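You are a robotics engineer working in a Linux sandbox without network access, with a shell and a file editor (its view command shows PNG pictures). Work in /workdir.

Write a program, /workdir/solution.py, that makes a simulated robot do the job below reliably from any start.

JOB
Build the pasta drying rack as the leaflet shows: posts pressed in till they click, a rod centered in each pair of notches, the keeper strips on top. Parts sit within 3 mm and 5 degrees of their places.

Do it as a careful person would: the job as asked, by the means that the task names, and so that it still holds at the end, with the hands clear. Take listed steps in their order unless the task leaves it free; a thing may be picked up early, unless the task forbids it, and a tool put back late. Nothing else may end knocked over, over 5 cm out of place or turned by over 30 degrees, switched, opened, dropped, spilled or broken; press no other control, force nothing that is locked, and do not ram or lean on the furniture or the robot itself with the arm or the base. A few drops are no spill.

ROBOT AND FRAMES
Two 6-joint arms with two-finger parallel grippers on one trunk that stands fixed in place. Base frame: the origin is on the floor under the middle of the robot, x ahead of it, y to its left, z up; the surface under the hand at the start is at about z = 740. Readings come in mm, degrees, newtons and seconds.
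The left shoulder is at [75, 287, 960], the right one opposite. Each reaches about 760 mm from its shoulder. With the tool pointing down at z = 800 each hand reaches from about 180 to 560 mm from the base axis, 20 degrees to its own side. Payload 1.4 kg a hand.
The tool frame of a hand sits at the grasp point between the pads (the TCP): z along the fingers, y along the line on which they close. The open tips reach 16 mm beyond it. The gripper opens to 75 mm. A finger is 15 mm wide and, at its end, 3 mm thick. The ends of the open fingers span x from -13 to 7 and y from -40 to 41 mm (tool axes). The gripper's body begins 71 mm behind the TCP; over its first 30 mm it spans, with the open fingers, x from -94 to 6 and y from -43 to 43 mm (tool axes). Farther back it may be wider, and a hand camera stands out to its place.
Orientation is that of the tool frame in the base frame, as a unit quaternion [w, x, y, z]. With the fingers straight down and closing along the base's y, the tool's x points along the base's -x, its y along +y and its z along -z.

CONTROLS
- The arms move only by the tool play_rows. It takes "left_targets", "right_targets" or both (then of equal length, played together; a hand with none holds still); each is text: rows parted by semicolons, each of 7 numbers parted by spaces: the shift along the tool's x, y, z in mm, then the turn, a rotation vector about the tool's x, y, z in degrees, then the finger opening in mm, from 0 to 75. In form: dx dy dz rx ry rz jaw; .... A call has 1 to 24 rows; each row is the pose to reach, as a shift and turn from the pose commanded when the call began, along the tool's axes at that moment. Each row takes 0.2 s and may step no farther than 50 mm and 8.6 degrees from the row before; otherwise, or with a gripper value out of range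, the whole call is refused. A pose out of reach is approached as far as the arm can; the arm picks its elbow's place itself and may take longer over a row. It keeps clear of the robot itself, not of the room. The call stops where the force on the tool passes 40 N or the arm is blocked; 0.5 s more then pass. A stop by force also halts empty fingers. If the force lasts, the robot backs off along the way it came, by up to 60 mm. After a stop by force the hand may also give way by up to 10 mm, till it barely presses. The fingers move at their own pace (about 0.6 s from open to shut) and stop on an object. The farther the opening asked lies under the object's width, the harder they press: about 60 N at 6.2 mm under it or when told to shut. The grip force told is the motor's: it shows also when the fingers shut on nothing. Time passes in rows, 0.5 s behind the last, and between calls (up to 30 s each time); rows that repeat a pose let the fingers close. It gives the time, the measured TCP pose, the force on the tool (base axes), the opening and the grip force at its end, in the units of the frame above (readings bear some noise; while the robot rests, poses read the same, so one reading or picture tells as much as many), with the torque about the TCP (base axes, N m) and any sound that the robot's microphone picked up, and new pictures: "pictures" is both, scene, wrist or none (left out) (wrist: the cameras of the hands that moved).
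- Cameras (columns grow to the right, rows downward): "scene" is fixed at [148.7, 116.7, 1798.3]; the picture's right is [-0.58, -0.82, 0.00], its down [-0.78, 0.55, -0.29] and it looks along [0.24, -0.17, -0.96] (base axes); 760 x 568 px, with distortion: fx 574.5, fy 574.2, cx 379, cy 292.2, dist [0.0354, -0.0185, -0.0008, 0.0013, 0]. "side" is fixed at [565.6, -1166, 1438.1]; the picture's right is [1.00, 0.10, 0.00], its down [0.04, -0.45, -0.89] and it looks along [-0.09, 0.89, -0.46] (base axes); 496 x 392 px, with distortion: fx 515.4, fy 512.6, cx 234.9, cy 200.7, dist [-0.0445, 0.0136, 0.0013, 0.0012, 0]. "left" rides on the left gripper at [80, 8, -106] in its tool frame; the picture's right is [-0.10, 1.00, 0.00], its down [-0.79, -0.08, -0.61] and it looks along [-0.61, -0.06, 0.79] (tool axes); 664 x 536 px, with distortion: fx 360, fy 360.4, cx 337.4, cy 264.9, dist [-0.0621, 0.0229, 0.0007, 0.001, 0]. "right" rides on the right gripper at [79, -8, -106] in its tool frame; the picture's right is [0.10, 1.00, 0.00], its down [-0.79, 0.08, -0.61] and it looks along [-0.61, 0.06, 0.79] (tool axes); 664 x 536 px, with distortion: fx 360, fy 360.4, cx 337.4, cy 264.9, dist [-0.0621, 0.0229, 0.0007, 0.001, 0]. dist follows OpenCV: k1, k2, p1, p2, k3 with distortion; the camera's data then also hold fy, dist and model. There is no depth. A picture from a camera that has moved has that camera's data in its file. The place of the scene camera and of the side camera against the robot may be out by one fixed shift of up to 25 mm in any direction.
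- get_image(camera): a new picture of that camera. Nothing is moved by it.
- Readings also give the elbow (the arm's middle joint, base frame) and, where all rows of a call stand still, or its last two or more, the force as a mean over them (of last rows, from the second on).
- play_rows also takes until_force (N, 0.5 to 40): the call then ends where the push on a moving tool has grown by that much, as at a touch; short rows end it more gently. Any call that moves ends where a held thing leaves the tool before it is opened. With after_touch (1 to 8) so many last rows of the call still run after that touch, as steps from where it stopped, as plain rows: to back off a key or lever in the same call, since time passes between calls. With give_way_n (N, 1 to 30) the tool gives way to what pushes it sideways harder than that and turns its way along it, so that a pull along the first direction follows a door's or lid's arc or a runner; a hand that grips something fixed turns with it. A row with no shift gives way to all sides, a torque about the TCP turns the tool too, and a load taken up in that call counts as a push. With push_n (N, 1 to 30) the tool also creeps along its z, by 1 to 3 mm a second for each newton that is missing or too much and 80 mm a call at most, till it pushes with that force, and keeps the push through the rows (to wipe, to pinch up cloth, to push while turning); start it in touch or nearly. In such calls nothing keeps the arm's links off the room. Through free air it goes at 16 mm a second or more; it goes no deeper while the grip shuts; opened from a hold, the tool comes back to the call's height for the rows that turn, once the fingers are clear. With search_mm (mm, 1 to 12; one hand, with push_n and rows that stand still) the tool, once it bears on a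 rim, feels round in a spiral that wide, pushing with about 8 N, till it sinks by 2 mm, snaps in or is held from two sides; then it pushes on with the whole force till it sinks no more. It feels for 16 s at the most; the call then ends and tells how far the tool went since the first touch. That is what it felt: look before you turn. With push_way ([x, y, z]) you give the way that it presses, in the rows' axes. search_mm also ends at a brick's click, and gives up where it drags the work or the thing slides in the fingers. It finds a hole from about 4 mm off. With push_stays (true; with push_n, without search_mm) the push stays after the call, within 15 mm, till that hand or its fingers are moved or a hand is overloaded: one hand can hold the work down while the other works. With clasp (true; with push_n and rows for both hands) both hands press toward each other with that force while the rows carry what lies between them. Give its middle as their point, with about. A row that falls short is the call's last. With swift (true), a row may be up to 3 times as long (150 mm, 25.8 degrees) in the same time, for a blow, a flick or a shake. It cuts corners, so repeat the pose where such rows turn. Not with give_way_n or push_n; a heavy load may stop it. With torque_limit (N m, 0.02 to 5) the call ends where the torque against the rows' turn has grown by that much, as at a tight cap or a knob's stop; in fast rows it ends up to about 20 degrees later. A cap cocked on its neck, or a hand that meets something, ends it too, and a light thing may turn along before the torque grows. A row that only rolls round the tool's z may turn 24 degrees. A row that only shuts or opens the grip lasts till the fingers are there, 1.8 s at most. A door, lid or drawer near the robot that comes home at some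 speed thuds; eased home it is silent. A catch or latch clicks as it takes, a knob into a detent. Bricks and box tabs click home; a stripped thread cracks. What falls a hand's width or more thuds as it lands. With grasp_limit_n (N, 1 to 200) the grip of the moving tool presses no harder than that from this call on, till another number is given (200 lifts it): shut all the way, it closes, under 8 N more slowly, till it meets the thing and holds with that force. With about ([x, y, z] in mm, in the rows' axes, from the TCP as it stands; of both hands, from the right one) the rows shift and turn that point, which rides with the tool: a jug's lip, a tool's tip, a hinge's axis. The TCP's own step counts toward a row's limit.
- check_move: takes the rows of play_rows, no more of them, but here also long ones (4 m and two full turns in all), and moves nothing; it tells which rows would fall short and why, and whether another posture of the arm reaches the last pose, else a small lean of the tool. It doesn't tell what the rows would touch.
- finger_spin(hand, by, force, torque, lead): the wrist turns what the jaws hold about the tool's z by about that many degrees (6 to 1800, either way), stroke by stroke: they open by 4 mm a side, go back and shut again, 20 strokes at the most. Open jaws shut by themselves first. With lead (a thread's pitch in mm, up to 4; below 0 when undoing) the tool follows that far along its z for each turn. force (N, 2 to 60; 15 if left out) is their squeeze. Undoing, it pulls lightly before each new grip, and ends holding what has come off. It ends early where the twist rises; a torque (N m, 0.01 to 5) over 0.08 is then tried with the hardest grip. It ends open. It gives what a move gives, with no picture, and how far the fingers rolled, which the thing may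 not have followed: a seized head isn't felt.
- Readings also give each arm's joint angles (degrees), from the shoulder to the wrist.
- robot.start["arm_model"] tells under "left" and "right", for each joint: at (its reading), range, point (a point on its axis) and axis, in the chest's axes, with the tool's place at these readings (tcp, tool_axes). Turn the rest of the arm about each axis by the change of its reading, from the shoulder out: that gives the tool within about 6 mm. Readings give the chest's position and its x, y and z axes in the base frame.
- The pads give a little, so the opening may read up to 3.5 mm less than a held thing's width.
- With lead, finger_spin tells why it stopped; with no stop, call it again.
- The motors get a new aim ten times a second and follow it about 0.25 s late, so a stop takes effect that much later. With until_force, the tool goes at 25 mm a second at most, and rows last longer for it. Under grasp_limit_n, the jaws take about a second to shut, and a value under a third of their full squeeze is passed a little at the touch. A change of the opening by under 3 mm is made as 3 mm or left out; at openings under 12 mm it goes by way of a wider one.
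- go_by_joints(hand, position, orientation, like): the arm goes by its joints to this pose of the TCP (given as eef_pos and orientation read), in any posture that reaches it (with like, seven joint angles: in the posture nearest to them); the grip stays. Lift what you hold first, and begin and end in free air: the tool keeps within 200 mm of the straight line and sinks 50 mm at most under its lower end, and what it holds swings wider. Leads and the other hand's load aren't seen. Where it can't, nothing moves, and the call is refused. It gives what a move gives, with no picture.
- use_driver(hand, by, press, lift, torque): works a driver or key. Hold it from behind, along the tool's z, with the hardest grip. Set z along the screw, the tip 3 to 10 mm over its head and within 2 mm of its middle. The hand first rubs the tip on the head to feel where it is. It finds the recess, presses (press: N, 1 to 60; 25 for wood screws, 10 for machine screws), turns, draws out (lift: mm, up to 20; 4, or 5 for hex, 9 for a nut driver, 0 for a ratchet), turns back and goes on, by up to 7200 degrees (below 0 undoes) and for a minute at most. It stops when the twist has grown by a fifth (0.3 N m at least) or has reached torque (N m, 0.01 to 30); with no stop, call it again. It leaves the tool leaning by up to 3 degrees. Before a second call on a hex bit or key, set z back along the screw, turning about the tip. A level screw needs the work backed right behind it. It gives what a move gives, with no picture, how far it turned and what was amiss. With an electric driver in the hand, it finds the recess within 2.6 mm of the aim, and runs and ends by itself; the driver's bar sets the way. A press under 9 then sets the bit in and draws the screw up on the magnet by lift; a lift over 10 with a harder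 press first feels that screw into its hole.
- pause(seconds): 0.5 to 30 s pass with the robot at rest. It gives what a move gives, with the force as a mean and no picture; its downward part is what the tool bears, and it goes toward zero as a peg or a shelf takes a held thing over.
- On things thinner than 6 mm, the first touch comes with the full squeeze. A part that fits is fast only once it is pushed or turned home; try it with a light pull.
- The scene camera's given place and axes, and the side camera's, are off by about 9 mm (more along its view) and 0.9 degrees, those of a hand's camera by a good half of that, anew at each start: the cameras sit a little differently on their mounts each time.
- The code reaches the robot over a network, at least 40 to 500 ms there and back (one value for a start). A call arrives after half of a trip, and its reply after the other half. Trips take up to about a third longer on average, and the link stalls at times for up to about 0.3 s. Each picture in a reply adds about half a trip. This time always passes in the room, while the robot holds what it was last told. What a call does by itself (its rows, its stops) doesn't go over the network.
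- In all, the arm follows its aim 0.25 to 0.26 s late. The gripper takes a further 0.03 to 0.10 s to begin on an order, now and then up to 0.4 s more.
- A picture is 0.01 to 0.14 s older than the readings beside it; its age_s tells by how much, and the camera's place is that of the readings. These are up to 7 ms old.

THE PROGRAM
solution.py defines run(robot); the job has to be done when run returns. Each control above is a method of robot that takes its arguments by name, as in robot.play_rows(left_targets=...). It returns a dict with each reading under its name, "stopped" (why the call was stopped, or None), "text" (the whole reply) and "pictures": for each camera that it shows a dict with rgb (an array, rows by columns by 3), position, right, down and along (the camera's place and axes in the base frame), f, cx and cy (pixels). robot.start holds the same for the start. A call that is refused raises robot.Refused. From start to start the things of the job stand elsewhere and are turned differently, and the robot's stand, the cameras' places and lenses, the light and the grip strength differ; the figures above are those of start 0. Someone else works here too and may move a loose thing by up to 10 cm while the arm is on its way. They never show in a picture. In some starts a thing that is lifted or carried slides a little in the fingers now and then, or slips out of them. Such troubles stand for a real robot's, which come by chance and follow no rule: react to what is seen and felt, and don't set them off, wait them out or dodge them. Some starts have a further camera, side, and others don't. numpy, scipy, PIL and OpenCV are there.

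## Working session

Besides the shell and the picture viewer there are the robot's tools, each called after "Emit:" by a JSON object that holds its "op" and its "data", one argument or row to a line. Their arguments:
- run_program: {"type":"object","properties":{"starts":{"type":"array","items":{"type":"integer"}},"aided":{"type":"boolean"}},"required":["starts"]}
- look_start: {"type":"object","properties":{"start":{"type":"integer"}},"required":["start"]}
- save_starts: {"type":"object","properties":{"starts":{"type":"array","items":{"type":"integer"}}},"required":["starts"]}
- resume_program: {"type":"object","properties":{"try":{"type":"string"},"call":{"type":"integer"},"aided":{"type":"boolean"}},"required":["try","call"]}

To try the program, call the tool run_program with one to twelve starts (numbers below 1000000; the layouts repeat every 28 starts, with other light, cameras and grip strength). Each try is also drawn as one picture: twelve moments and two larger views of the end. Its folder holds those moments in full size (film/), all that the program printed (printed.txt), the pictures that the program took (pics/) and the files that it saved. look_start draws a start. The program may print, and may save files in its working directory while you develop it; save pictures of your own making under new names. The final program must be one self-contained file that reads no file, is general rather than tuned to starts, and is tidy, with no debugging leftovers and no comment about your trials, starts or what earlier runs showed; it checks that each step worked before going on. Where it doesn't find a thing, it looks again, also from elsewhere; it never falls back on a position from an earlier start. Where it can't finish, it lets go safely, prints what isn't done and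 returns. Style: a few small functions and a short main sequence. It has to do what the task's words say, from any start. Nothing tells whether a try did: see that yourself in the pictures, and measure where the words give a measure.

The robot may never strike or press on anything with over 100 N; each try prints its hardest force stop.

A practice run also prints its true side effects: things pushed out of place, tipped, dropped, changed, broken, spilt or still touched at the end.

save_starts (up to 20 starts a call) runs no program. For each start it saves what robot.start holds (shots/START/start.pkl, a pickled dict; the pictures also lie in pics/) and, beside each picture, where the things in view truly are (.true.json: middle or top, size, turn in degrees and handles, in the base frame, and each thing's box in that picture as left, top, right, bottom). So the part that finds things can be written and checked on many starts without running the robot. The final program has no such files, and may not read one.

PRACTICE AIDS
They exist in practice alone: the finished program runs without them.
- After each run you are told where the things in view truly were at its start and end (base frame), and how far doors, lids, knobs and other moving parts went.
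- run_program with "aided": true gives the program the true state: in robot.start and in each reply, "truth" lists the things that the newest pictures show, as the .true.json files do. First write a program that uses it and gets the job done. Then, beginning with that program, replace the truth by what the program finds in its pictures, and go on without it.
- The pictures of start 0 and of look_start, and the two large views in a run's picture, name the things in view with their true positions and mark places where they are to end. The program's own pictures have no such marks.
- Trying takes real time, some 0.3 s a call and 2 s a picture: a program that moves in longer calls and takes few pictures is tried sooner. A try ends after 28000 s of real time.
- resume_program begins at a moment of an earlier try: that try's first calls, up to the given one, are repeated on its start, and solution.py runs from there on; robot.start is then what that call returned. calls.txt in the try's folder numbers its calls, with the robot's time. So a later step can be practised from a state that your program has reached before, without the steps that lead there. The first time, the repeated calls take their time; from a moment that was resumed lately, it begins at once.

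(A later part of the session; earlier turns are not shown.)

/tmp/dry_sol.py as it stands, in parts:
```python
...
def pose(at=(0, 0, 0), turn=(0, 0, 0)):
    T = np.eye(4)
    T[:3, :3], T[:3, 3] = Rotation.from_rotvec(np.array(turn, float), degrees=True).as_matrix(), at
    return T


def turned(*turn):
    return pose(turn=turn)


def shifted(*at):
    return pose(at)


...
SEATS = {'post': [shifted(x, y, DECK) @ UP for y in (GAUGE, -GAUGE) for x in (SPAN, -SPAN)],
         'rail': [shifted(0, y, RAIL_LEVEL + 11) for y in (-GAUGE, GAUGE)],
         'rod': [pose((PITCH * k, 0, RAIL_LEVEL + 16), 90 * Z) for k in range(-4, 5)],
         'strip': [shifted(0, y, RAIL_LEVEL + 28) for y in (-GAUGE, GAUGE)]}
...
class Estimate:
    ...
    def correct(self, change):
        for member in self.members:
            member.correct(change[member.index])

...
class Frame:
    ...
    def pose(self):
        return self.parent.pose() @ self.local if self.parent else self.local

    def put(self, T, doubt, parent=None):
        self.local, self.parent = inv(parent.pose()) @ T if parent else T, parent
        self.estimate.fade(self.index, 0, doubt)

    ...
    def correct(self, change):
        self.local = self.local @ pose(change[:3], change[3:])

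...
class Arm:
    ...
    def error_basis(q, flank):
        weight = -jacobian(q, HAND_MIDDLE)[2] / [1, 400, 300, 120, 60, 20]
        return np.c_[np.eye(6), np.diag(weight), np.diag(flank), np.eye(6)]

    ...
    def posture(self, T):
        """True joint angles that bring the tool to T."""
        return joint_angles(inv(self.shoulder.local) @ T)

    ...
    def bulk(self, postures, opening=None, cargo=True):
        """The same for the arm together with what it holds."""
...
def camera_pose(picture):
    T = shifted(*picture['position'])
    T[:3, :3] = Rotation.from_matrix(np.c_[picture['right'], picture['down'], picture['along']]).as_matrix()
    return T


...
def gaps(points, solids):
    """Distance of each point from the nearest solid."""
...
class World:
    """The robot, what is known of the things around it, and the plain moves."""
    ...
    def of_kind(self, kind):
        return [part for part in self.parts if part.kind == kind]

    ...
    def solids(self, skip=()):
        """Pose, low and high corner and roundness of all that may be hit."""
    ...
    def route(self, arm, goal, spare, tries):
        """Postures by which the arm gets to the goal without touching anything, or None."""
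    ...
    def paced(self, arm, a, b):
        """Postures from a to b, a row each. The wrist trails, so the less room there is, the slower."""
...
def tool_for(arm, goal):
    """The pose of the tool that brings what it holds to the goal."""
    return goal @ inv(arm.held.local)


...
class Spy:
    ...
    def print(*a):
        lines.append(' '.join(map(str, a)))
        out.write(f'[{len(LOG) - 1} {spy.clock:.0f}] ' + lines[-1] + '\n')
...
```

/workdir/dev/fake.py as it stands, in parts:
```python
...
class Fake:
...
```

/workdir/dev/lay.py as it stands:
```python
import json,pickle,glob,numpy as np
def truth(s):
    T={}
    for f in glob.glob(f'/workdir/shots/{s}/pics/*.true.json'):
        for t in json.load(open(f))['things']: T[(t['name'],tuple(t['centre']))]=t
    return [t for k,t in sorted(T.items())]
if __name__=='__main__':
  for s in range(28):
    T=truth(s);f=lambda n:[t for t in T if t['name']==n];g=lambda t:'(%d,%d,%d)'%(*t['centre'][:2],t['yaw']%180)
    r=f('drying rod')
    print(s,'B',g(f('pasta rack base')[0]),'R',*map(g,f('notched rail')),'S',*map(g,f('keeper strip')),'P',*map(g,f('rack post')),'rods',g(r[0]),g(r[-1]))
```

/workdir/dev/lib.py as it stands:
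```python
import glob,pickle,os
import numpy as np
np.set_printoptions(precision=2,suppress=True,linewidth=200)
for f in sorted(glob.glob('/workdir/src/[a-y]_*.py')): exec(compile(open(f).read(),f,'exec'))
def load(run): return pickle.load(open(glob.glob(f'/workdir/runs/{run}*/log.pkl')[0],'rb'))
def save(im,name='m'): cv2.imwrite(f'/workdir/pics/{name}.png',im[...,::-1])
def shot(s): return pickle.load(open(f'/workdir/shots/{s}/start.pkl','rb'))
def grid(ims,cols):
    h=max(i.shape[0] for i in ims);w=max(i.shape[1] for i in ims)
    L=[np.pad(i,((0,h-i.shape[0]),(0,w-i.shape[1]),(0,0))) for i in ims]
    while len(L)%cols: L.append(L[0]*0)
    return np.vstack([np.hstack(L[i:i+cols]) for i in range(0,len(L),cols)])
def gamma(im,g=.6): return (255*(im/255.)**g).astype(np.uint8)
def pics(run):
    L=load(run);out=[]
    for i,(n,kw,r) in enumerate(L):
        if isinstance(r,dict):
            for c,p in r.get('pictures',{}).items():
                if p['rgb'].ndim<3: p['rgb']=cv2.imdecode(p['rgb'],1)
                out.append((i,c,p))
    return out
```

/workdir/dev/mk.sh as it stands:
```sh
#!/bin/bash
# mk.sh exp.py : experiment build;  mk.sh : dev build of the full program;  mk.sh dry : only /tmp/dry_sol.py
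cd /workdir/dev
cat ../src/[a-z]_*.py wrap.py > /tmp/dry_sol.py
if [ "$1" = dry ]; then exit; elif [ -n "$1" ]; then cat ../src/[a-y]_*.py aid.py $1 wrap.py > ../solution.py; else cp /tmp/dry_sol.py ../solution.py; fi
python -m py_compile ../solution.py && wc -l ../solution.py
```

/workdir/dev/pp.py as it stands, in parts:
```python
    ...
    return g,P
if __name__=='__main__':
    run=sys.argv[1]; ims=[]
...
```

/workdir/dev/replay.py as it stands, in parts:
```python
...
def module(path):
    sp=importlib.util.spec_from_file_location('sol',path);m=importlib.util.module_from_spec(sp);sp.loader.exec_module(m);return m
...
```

View /workdir/pics/m.png

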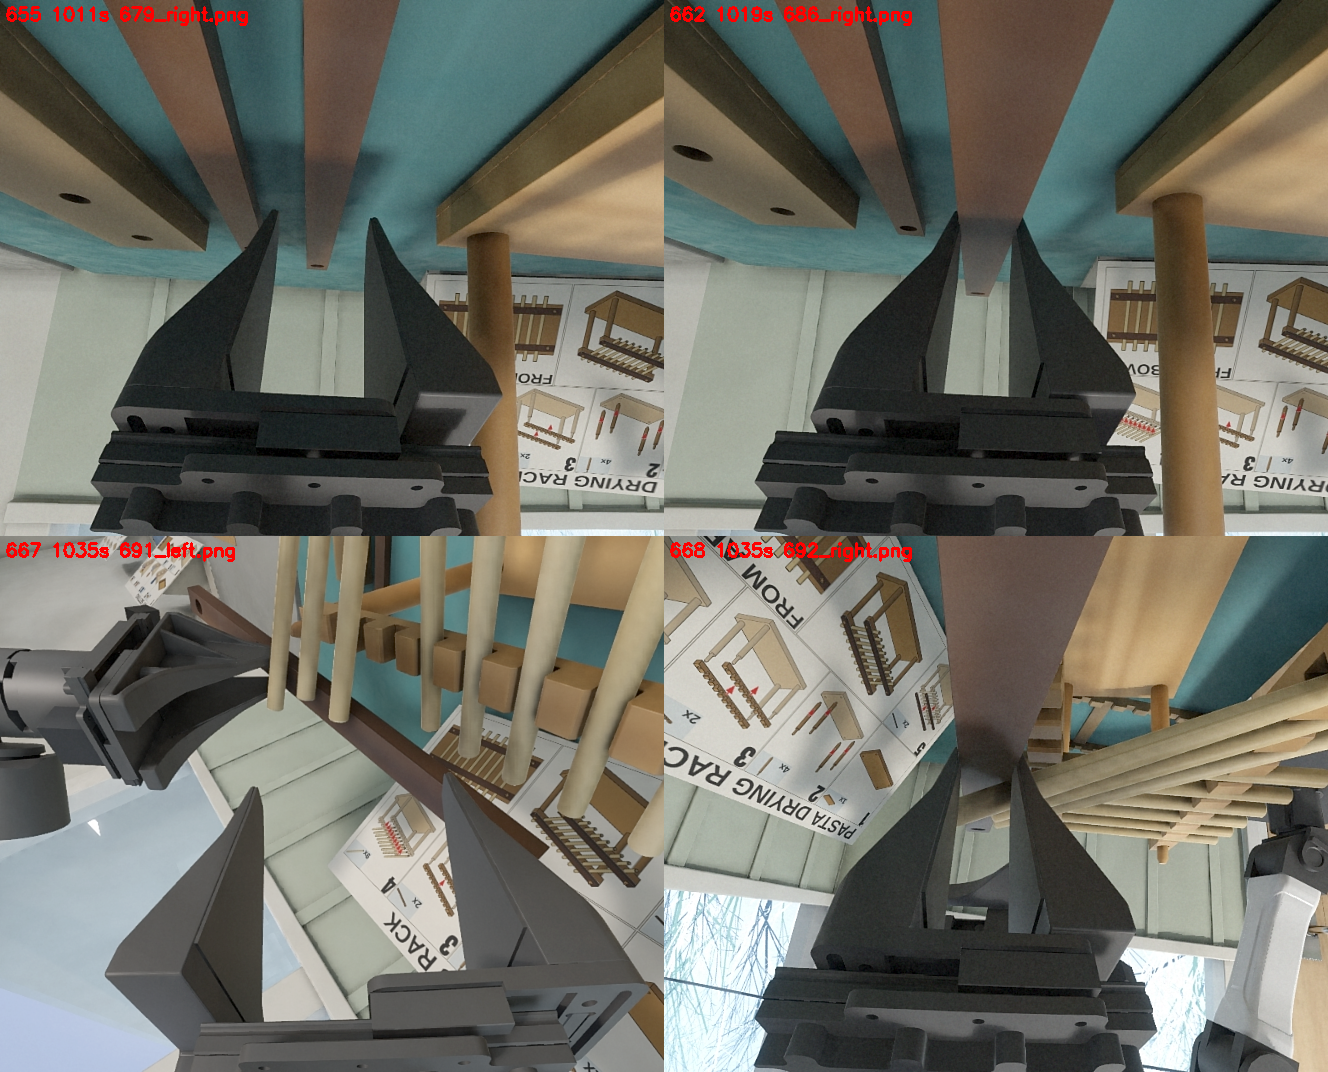

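```bash
cd /workdir/dev; cat fake.py; cat why.py; cat replay.py; ls ../shots | tr '\n' ' '
```

```text
"""kinematic stand-in for the robot, to catch plain errors"""
from lib import *
import lay
class Fake:
    class Refused(Exception): pass
    def __init__(s,n):
        s.start=shot(n);s.start['truth']=lay.truth(n);s.T={};s.w={};s.clock=0
        for h in('left','right'):
            o=s.start[h+'_orientation'];T=shifted(*s.start[h+'_eef_pos']);T[:3,:3]=Rotation.from_quat(o[1:]+o[:1]).as_matrix();s.T[h]=T;s.w[h]=75
    def reply(s):
        r=dict(text='',stopped=None,clock=s.clock,pictures={})
        for h,g in(('left',1),('right',-1)):
            q=joint_angles(shifted(-60,-300*g,-960)@s.T[h]);assert leeway(q)>-.5,q
            r[h+'_joint angles']=np.insert(q*[-g,1,1,1,g,-g]+[0,0,90,0,90,0],2,0);r[h+'_eef_pos']=s.T[h][:3,3].tolist();r[h+'_gripper_width']=s.w[h];r[h+'_contact_force']=[0,0,0]
        return r
    def go_by_joints(s,hand,position,orientation):
        T=shifted(*position);T[:3,:3]=Rotation.from_quat(np.roll(orientation,-1)).as_matrix();s.T[hand]=T;s.clock+=1;return s.reply()
    def play_rows(s,**kw):
        for h in('left','right'):
            if h+'_targets' in kw:
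                R=np.array([r.split() for r in kw[h+'_targets'].split(';')],float);assert len(R)<=24
                P=[np.eye(4)]+[pose(r[:3],r[3:6]) for r in R]
                for A,B in zip(P,P[1:]): d=offset(A,B);assert norm(d[:3])<50 and norm(d[3:])<8.6
                s.T[h]=s.T[h]@P[-1];s.w[h]=R[-1,6] or s.grip
        s.clock+=.2*len(R)+.8;return s.reply()
    def get_image(s,camera):
        s.clock+=.5;p=s.start['pictures'][camera];return dict(pictures={camera:dict(p,rgb=p['rgb']*0)})
import numpy as np
from scipy.spatial.distance import cdist
def why(m,w,arm,q):
    out={}
    for n,b in w.fixtures.items(): out[n]=[(*b,False)]
    for k,p in enumerate(w.parts):
        if p.known and p is not arm.held: out[p.kind+str(k)]=[s for s in w.solids() if np.allclose(s[0],p.pose())]
    mid,r=arm.balls(q,max(arm.width,arm.opening));mid=mid[0]
    if arm.held:
        b=arm.held.shape.balls();T=arm.shoulder.local@m.link_poses(q)[6]@np.linalg.inv(arm.pose())@arm.held.pose()
        mid,r=np.r_[mid,m.apply(T,b[:,:3])],np.r_[r,b[:,3]]
    res={}
    for n,s in out.items(): g=m.gaps(mid,s)-r;res[n]=(g.min(),g.argmin())
    g=m.gaps(mid,m.BODY)-r;res['body']=(g.min()-12,g.argmin())
    o=w.other(arm).all_balls();g=(cdist(mid,o[:,:3])-r[:,None]-o[:,3]).min(1);res['other']=(g.min()-25,g.argmin())
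    g=(cdist(mid[m.FIRST_OF_HAND+2:],mid[:m.FIRST_OF_WRIST])-r[m.FIRST_OF_HAND+2:,None]-r[:m.FIRST_OF_WRIST]).min(1);res['own']=(g.min()-10,g.argmin())
    return ' '.join(f'{n}:{v:.0f}({i})' for n,(v,i) in sorted(res.items(),key=lambda t:t[1][0])[:3])
def patch(m):
    route=m.World.route
    def r2(w,arm,goal,*a,**k):
        way=route(w,arm,goal,*a,**k)
        if way is None and not a[0]:
            import traceback
            print('   NOROUTE',arm.name,[f.name for f in traceback.extract_stack()[-5:-1]],arm.joints.round(),why(m,w,arm,arm.joints),'->',np.round(goal),why(m,w,arm,goal),flush=True)
        return way
    m.World.route=r2
"""re-runs a try's own solution on its logged replies; hooks see every fit"""
import importlib.util,os,sys,glob,pickle,cv2,numpy as np
np.set_printoptions(precision=2,suppress=True,linewidth=200)
class End(BaseException): pass
class Replay:
    class Refused(Exception): pass
    def __init__(s,run,stop=None):
        s.dir=glob.glob(f'/workdir/runs/{run}*')[0]
        s.L=pickle.load(open(s.dir+'/log.pkl','rb'));s.start=s.L[0][2];s.i=0;s.stop=stop or len(s.L)
    def __getattr__(s,name):
        def call(**kw):
            s.i+=1
            if s.i>=min(s.stop,len(s.L)): raise End
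            n,k,r=s.L[s.i]
            if n!=name: print('DIVERGED at',s.i,n,name);raise End
            if isinstance(r,str): raise s.Refused(r)
            r=dict(r);r['pictures']={c:dict(p,rgb=cv2.imdecode(p['rgb'],1)) for c,p in r['pictures'].items()}
            return r
        return call
def module(path):
    sp=importlib.util.spec_from_file_location('sol',path);m=importlib.util.module_from_spec(sp);sp.loader.exec_module(m);return m
def overlay(m,v,parts=None,scale=1,g=.75):
    w=v.world;parts=parts or [p for p in w.parts if p.known]
    im=cv2.resize((255*np.minimum(v.image/255,1)**g).astype(np.uint8),None,fx=scale,fy=scale,interpolation=cv2.INTER_CUBIC)
    px,n,sort,owner,wt,J=v.edges(parts)
    if len(px):
        where,like=m.edge_candidates(v.image,px,n,sort,4);miss,tr=m.nearest_edges(where,like,.8);hit=(tr>.12)&(abs(miss)<1.3)
        for p,h in zip(px,hit): cv2.circle(im,tuple(np.round(((p+.5)*scale-.5)*8).astype(int)),8 if scale>1 else 5,(0,255,0) if h else (255,0,0),-1,cv2.LINE_AA,3)
    return im
def go(run,stop=None,hook=None,path=None,quiet=True):
    r=Replay(run,stop);m=module(path or r.dir+'/solution.py');box={}
    init=m.World.__init__
    def init2(s,*a): box['w']=s;init(s,*a)
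    m.World.__init__=init2
    fit=m.View.fit
    def fit2(s,*a,**k):
        t=fit(s,*a,**k)
        if hook: hook(m,s,r.i,t)
        return t
    m.View.fit=fit2
    if quiet: m.print=lambda *a,**k:None
    try: m.real_run(m.Spy(r))
    except End: pass
    except m.Trouble as e: print('Trouble',e)
    return m,box.get('w'),r
0 1 10 11 12 13 14 15 16 17 18 19 2 20 21 22 23 24 25 26 27 3 4 5 6 7 8 9 
```

```bash
cd /workdir/dev; export PYTHONPATH=$PYTHONPATH:/workdir/dev OMP_NUM_THREADS=1 OPENBLAS_NUM_THREADS=1; ./mk.sh dry; cat > r157.py <<'E'
from fake import *
import replay,json,time,why
m=replay.module('/tmp/dry_sol.py');f=Fake(17);w=m.World(f)
def hand(n,name):
    p=json.load(open(f'/workdir/runs/026_start157/pics/{n}_{name}.json'));a=w.arms[name]
    T=m.camera_pose(p)@inv(a.camera.local);return T,a.posture(T)
def setq(a,q): a.q=q;a.basis=a.error_basis(q,a.flank);a.correct(0)
w.base.put(pose((340,14,740),(0,0,88)),0);w.base.known=True
for k in('post','rail','rod'):
    for p,s in zip(w.of_kind(k),m.SEATS[k]): p.put(w.base.pose()@s,0,w.base);p.known=True;p.seat=s
R,L=w.arms['right'],w.arms['left']
T0,q0=hand(686,'right');T1,q1=hand(692,'right');TL,qL=hand(691,'left')
print(q0,T0[:3,3],q1,T1[:3,3],qL)
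setq(R,q0);setq(L,qL);R.width=21;R.opening=0
s=w.of_kind('strip')[0];s.known=True
tilt=np.degrees(np.arcsin(T0[0,2]));print('tilt',tilt)
S=pose((405,T0[1,3]+5,791),(0,0,5));s.put(S,0,R);R.held=s
print('grip',inv(s.local)[:3,3])
goal=w.base.pose()@m.SEATS['strip'][0];print(goal[:3,3])
for G in (goal,goal@turned(0,0,180)):
    print(R.posture(m.tool_for(R,shifted(0,0,45)@G)))
G=min((goal,goal@turned(0,0,180)),key=lambda G:np.nan_to_num(norm(R.posture(m.tool_for(R,shifted(0,0,45)@G))-q1),nan=999))
g=R.posture(m.tool_for(R,shifted(0,0,45)@G))
if __name__=='__main__':
  print(why.why(m,w,R,q0),why.why(m,w,R,g))
  for k in range(8):
    t=time.time();way=w.route(R,g,22,150);sp=22
    if not way: way=w.route(R,g,0,1200);sp=0
    P=np.vstack([w.paced(R,a,b) for a,b in zip(way,way[1:])])
    mid,r=R.bulk(P);gap=(m.gaps(mid,w.solids([s]))-r).min(1)
    print(sp,len(way),len(P),round(time.time()-t,1),gap.round().astype(int));print(np.round(way))
E
python r157.py
```

```text
[ 12.53  14.32  52.42 -14.06  -6.79   7.84] [ 402.61 -237.88  797.23] [ 25.75  32.21 -37.75  74.25  27.06 -55.83] [ 457.71  -60.15 1035.45] [ -7.53  16.91  -6.71  49.34 -52.24 -28.14]
tilt 37.82832793790773
grip [-2.73 -4.74  6.52]
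[401.96  11.84 984.7 ]
[ 35.49  26.85 -27.97  64.04  27.59 -43.18]
[ 47.93    nan    nan    nan -21.43 148.71]
rail6:23(13) post5:27(26) table:39(145) other:-15(143) post4:19(144) post5:19(120)
0 4 40 1.0 [ 23  24  26  27  28  30  32  37  49  70  98 128 152 150 149 148 145 123  99  80  68  55  38  28  20  13   6   2   0  -3  -6  -5  -3  -2   2   1   3  12  17  19]
[[ 13.  14.  52. -14.  -7.   8.]
 [  4.  34. -17.  19.  -7. -40.]
 [ 35.  33. -29.  61.  27. -43.]
 [ 35.  27. -28.  64.  28. -43.]]
0 6 51 1.0 [ 30  35  33  31  29  27  25  23  23  22  26  38  56  84  72  55  48  43  34  28  21  18  20  20  21  28  45  76  88  91  91  93  96 102 105 107 104  96  87  79  77  79  77  70  55  41  32  26  22
  20  19]
[[ 13.  14.  52. -14.  -7.   8.]
 [-11.  14.  59. -23.  -4.   4.]
 [ 22. -12.   4.  56.  21. -16.]
 [ 33.  -9.  -7.  78.  26. -32.]
 [ 49.   9. -13.  62.  29. -51.]
 [ 35.  27. -28.  64.  28. -43.]]
0 4 38 0.6 [ 24  27  28  28  28  30  33  41  51  72 104 118 123 111  79  54  39  29  23  19  15  14  13  10   5   1  -4  -5  -5  -4  -5  -9  -9  -8   2  12  17  19]
[[ 13.  14.  52. -14.  -7.   8.]
 [  1.  16.  -8.  49.  19. -41.]
 [ 36.  26. -20.  59.  27. -39.]
 [ 35.  27. -28.  64.  28. -43.]]
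0 6 72 1.2 [ 24  26  25  23  21  21  18  19  19  20  22  25  33  49  74  79  82  77  72  77  85  98 114 121 132 146 163 173 177 168 148 128 109  91  74  60  50  44  40  34  27  22  20  19  19  19  20  20  19
  20  21  22  23  26  29  31  28  23  21  20  16  10  10  14  25  33  26  22  20  19  19  19]
[[ 13.  14.  52. -14.  -7.   8.]
 [  5.   8.  11.  21.  19. -13.]
 [ 27. -40.  14.  13.  27.  -0.]
 [ 45.   2.   7.  42.  53. -21.]
 [ 52.  20. -17.  62.  27. -44.]
 [ 35.  27. -28.  64.  28. -43.]]
0 5 51 1.7 [ 23  23  25  25  28  30  38  50  66  76  80  78  84  93  96 106 120 143 170 200 211 209 206 204 203 205 209 194 164 134 105  77  53  34  20  12  10  10  12  14  16  17  17  13  11  10  11  13  17
  18  19]
[[ 13.  14.  52. -14.  -7.   8.]
 [  8.  28.  -5.  39.  -9. -13.]
 [ 20. -21. -32.  84.  37. -42.]
 [ 28.  21. -13.  70.  39. -37.]
 [ 35.  27. -28.  64.  28. -43.]]
0 5 49 1.1 [ 24  24  23  22  22  21  22  22  22  22  26  34  45  61  71  91 119 150 179 178 178 178 178 180 181 159 132 105  80  62  55  53  53  51  47  40  34  29  25  23  22  21  19  18  17  17  18  19  19]
[[ 13.  14.  52. -14.  -7.   8.]
 [  6.  19. -35.  31.  23. -32.]
 [ 15.  11. -15.  80.  35. -51.]
 [ 28.  25. -25.  75.  36. -46.]
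 [ 35.  27. -28.  64.  28. -43.]]
0 6 56 1.1 [24 26 28 28 29 29 32 37 45 50 53 49 44 46 45 37 29 24 22 24 20 19 22 26 30 32 30 24 20 17 14 12 12  9  2 -3 -4 -4 -2 -2 -2 -1 -1  1  4  6  1 -2 -4 -4 -3  3  9 15 18 19]
[[ 13.  14.  52. -14.  -7.   8.]
 [  9.  14.  17.  20.  -5. -18.]
 [ 26.  16. -14.  49.  17. -22.]
 [ 29.  27. -21.  59.  25. -22.]
 [ 36.  25. -21.  61.  23. -36.]
 [ 35.  27. -28.  64.  28. -43.]]
0 4 53 2.3 [ 24  25  23  22  20  19  19  20  19  18  19  24  32  42  36  33  35  40  49  67  85 110 139 154 160 151 129 109  90  74  60  51  43  36  30  26  22  19  15  12   9   5  -2  -7 -11 -12 -12 -12  -9
  -4   9  16  19]
[[ 13.  14.  52. -14.  -7.   8.]
 [  7.  15. -19.   8.  18.  -2.]
 [ 36.  30. -25.  62.  22. -44.]
 [ 35.  27. -28.  64.  28. -43.]]
```

```bash
cd /workdir; cat runs/026_start151/printed.txt | head -30; python dev/pp.py 026_start151; tail -1 runs/026_start151/calls.txt; python dev/pp.py 026_start151 ls 600 800
```

```text
bring_base_near: a move ended early: stopped in row 6 (right hand): the held thing left the tool; the commanded pose is now the measured one
fill: a rod does not go in
fill: a rod does not go in
fill: a rod does not go in
fill: a rod does not go in
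fill: a rod does not go in
fill: a rod does not go in
fill: a rod does not go in
fill: a rod does not go in
fill: a rod does not go in
put_down: no place to put a rod down
put_down: no place to put a rod down
put_down: no place to put a rod down
Not done: 1 rods to place, 2 strips to place
787 787
2017 2591.0 s play_rows
602:r 603:l 604:s 607:r 608:l 609:s 612:l 613:s 620:l 621:s 624:r 625:l 626:s 632:r 633:l 634:s 636:r 637:l 638:s 644:r 645:l 646:s 649:r 650:l 651:s 657:r 658:l 659:s 661:r 662:l 663:s 669:r 670:l 671:s 674:r 675:l 676:s 679:l 680:s 687:l 688:s 691:r 692:l 693:s 705:r 706:l 707:s 709:r 710:l 711:s 717:r 718:l 719:s 722:r 723:l 724:s 730:r 731:l 732:s 735:r 736:l 737:s 740:l 741:s 747:l 748:s 751:r 752:l 753:s 759:r 760:l 761:s 763:r 764:l 765:s 771:r 772:l 773:s 776:r 777:l 778:s 784:r 785:l 786:s 788:r 789:l 790:s 796:r 797:l 798:s 800:r
```

View /workdir/runs/026_start151/film.png

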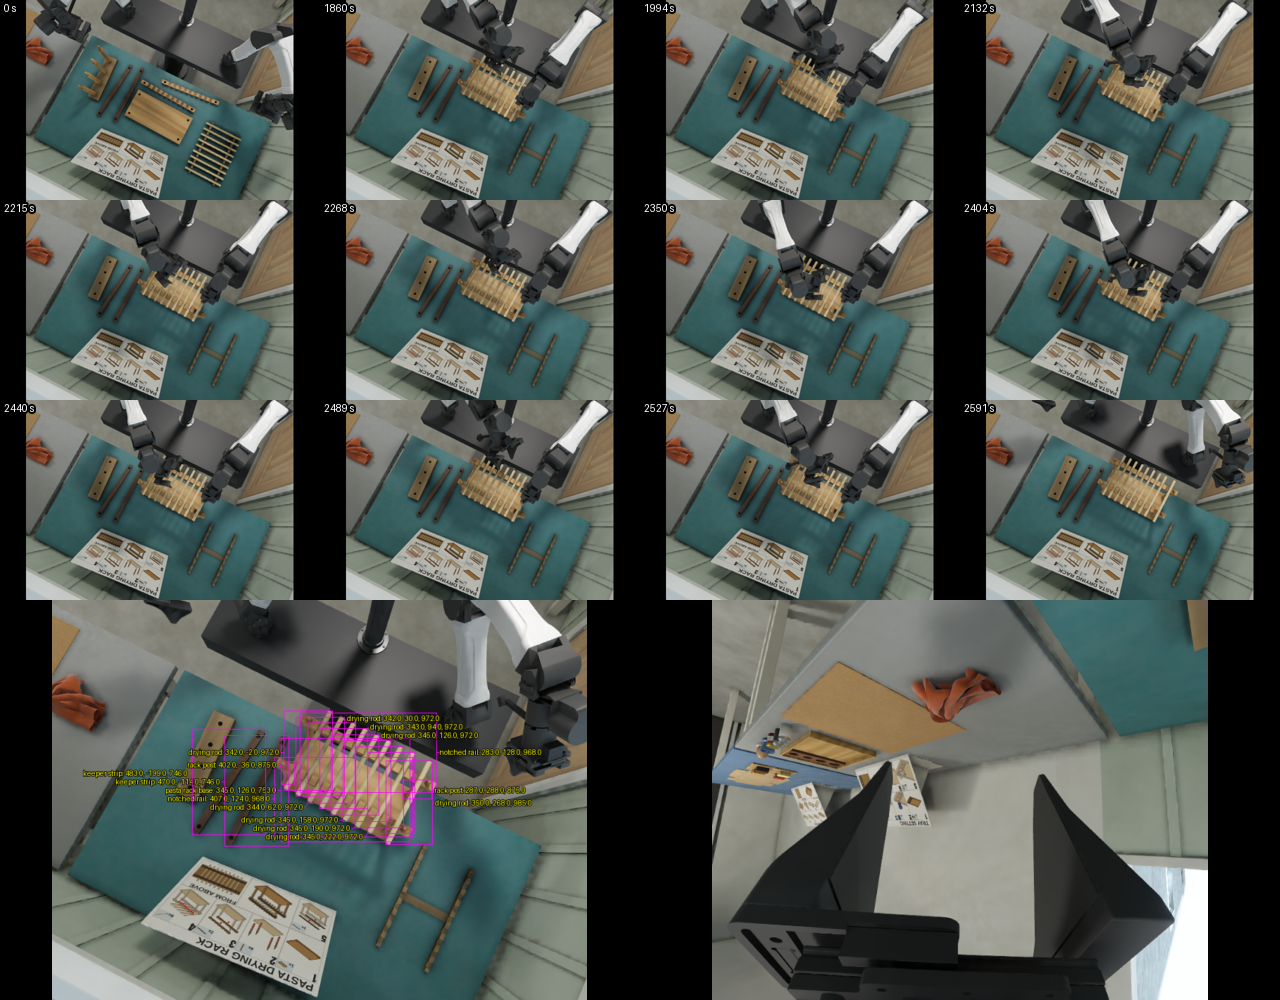

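```bash
cd /workdir; python dev/pp.py 026_start151 747 751 752 759 760 764
```

```text
(no output)
```

View /workdir/pics/m.png

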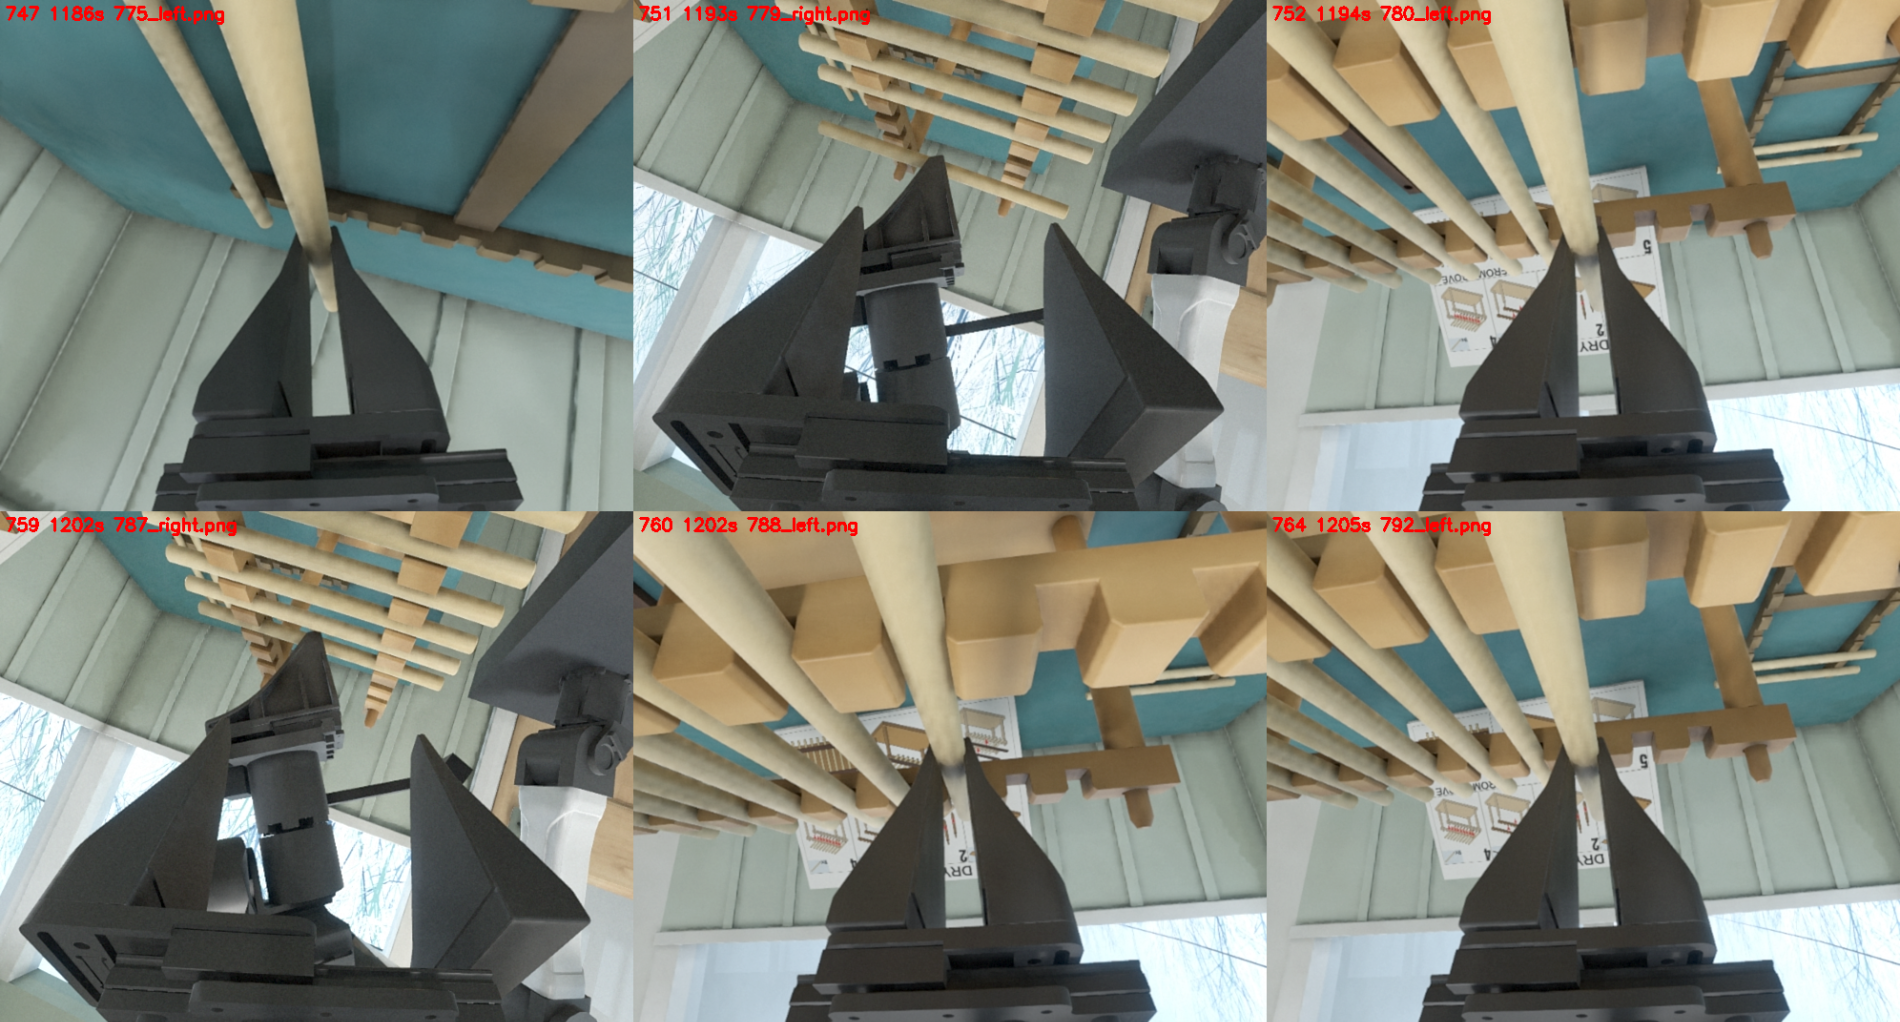

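```bash
cd /workdir; python dev/pp.py 026_start151 ls 800 1010; sed -n 830,960p runs/026_start151/calls.txt | awk '{printf "%s:%s%s ",$1,$2,substr($4,1,1)}'
```

```text
800:r 801:l 802:s 808:r 809:l 810:s 813:r 814:l 815:s 821:r 822:l 823:s 825:r 826:l 827:s 833:r 834:l 835:s 838:r 839:l 840:s 843:l 844:s 851:l 852:s 855:r 856:l 857:s 863:r 864:l 865:s 867:r 868:l 869:s 875:r 876:l 877:s 880:r 881:l 882:s 888:r 889:l 890:s 892:r 893:l 894:s 900:r 901:l 902:s 904:r 905:l 906:s 912:r 913:l 914:s 917:r 918:l 919:s 925:r 926:l 927:s 929:r 930:l 931:s 937:r 938:l 939:s 941:r 942:l 943:s 953:r 954:l 955:s 958:r 959:l 960:s 966:r 967:l 968:s 970:r 971:l 972:s 980:r 981:l 982:s 985:r 986:l 987:s 993:r 994:l 995:s 997:r 998:l 999:s
830:1275.4p 831:1277.2p 832:1278.4p 833:1278.5g 834:1278.7g 835:1278.9g 836:1281.5p 837:1283.5p 838:1283.6g 839:1283.8g 840:1284.0g 841:1291.4p 842:1292.8p 843:1292.9g 844:1293.1g 845:1295.5p 846:1296.7p 847:1298.3p 848:1299.6p 849:1300.6p 850:1302.6p 851:1302.7g 852:1302.9g 853:1309.2p 854:1310.0p 855:1310.1g 856:1310.3g 857:1310.5g 858:1312.9p 859:1314.2p 860:1315.4p 861:1317.2p 862:1318.8p 863:1318.9g 864:1319.1g 865:1319.3g 866:1322.3p 867:1322.4g 868:1322.6g 869:1322.8g 870:1325.4p 871:1326.7p 872:1327.8p 873:1329.7p 874:1330.9p 875:1331.0g 876:1331.2g 877:1331.4g 878:1334.4p 879:1336.7p 880:1336.8g 881:1337.0g 882:1337.2g 883:1339.8p 884:1341.0p 885:1342.2p 886:1344.1p 887:1345.3p 888:1345.5g 889:1345.6g 890:1345.8g 891:1348.8p 892:1348.9g 893:1349.1g 894:1349.3g 895:1352.0p 896:1353.2p 897:1354.4p 898:1356.2p 899:1357.4p 900:1357.5g 901:1357.7g 902:1357.9g 903:1361.0p 904:1361.1g 905:1361.2g 906:1361.4g 907:1364.0p 908:1365.2p 909:1366.4p 910:1368.2p 911:1369.4p 912:1369.6g 913:1369.7g 914:1369.9g 915:1372.8p 916:1374.7p 917:1374.8g 918:1375.0g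 919:1375.2g 920:1377.9p 921:1379.1p 922:1380.3p 923:1382.1p 924:1383.3p 925:1383.4g 926:1383.6g 927:1383.8g 928:1386.8p 929:1386.9g 930:1387.1g 931:1387.3g 932:1389.8p 933:1391.0p 934:1392.3p 935:1394.1p 936:1395.7p 937:1395.8g 938:1396.0g 939:1396.2g 940:1399.3p 941:1399.4g 942:1399.6g 943:1399.8g 944:1402.3p 945:1403.5p 946:1404.7p 947:1406.0p 948:1407.2p 949:1408.4p 950:1409.6p 951:1411.4p 952:1412.6p 953:1412.8g 954:1413.0g 955:1413.1g 956:1416.1p 957:1417.9p 958:1418.0g 959:1418.2g 960:1418.4g 
```

```bash
cd /workdir; python dev/pp.py 026_start151 863 864 865 888 889 925
```

```text
(no output)
```

View /workdir/pics/m.png

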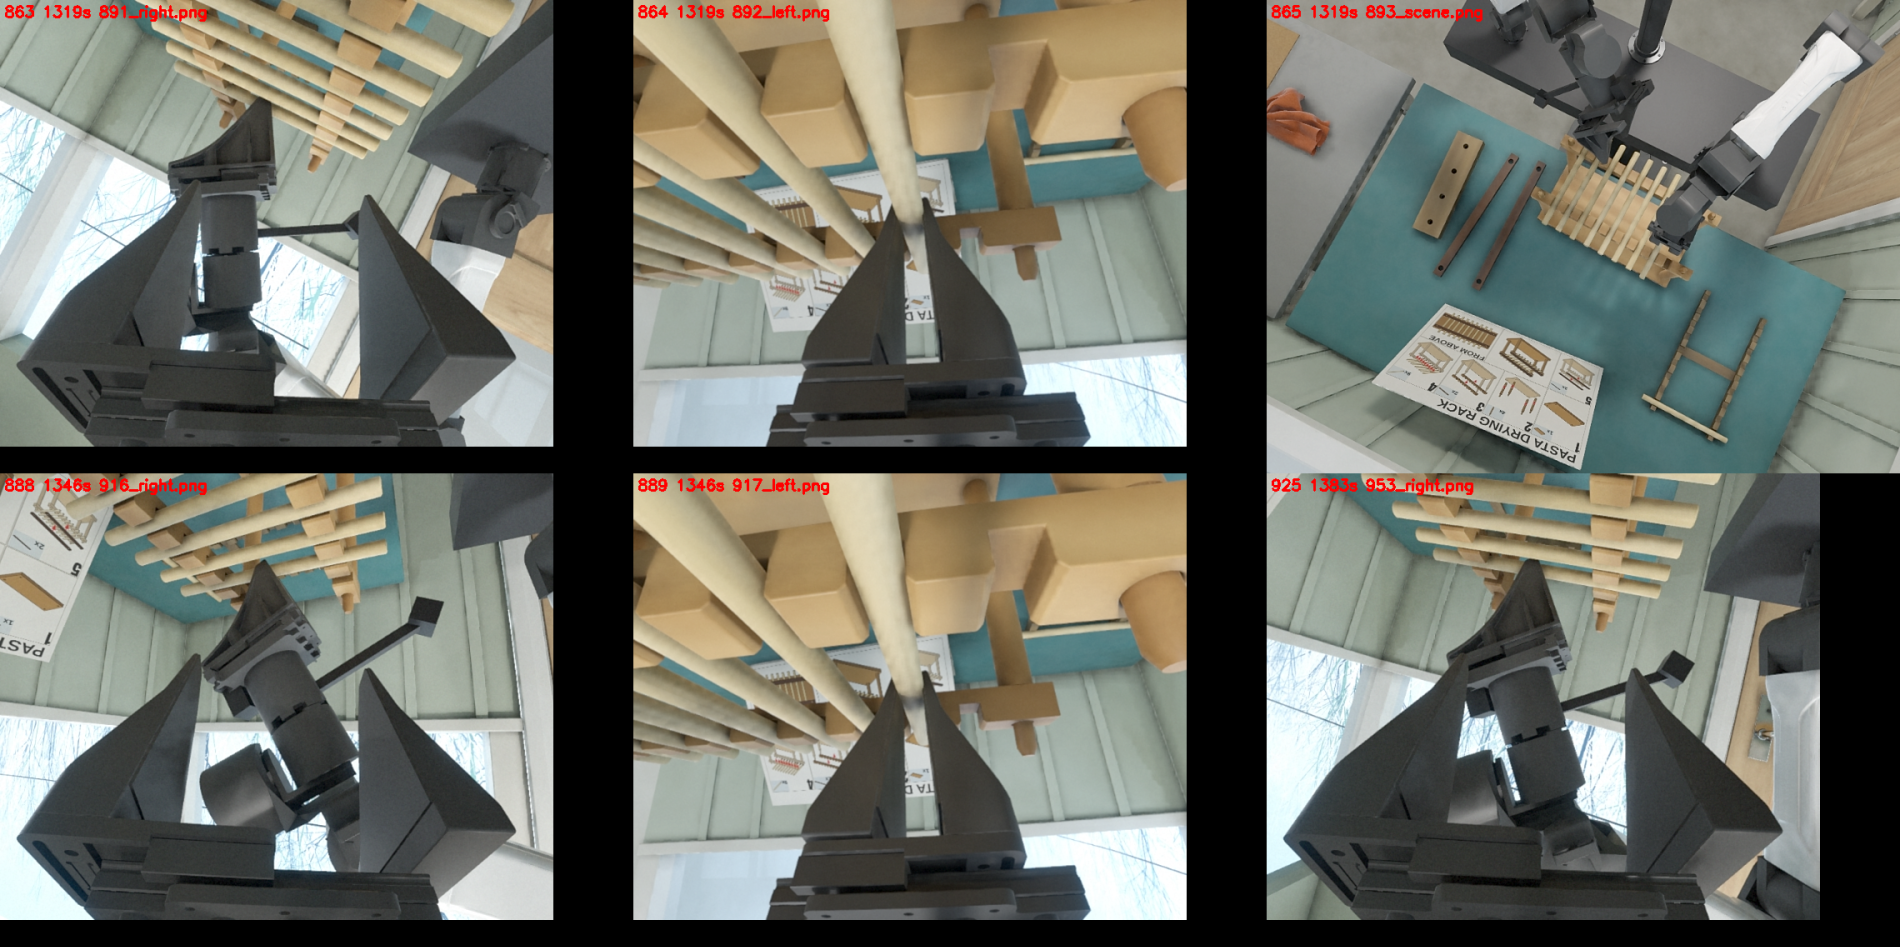

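```bash
cd /workdir; cat runs/026_start150/printed.txt | uniq -c | head -30; python dev/pp.py 026_start150; tail -1 runs/026_start150/calls.txt; python dev/pp.py 026_start150 ls 440 760
```

```text
      1 fill: a move ended early: stopped in row 4 (right hand): the held thing left the tool; the commanded pose is now the measured one
      5 fill: missed a rod
      1 fill: a rod is not where it was
      3 fill: missed a rod
      1 fill: a rod is not where it was
      6 fill: missed a rod
      1 fill: a rod is not where it was
      2 fill: missed a rod
      1 fill: a rod is not where it was
      1 fill: missed a rod
      1 fill: a rod is not where it was
      5 fill: missed a rod
      1 fill: a rod is not where it was
      9 fill: missed a rod
      2 fill: a rod is not where it was
      1 fill: a rod does not go in
      1 fill: the base has moved
      3 fill: a rod does not go in
      1 Not done: 4 rods to place, 2 strips to place
621 621
1801 3249.8 s play_rows
441:l 442:s 450:l 451:s 458:l 459:s 462:r 463:l 464:s 472:r 473:l 474:s 476:r 477:l 478:s 484:r 485:l 486:s 489:r 490:l 491:s 494:l 495:s 504:l 505:s 513:l 514:s 522:l 523:s 526:s 528:l 530:l 532:l 534:l 536:l 538:l 540:s 542:l 546:l 547:s 555:l 556:s 563:l 564:s 567:r 568:l 569:s 577:r 578:l 579:s 581:r 582:l 583:s 589:r 590:l 591:s 594:r 595:l 596:s 599:l 600:s 608:l 609:s 617:l 618:s 621:s 623:l 625:l 627:l 629:l 631:l 633:s 635:l 638:l 639:s 647:l 648:s 657:l 658:s 667:l 668:s 676:l 677:s 685:l 686:s 694:l 695:s 702:l 703:s 706:r 707:l 708:s 718:r 719:l 720:s 723:r 724:l 725:s 728:l 729:s 732:s 734:l 736:l 738:l 740:l 742:s 744:l 747:l 750:l 751:l 754:l 757:l
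```

```bash
cd /workdir; python dev/pp.py 026_start150 495 494 504 513 522 526
```

```text
(no output)
```

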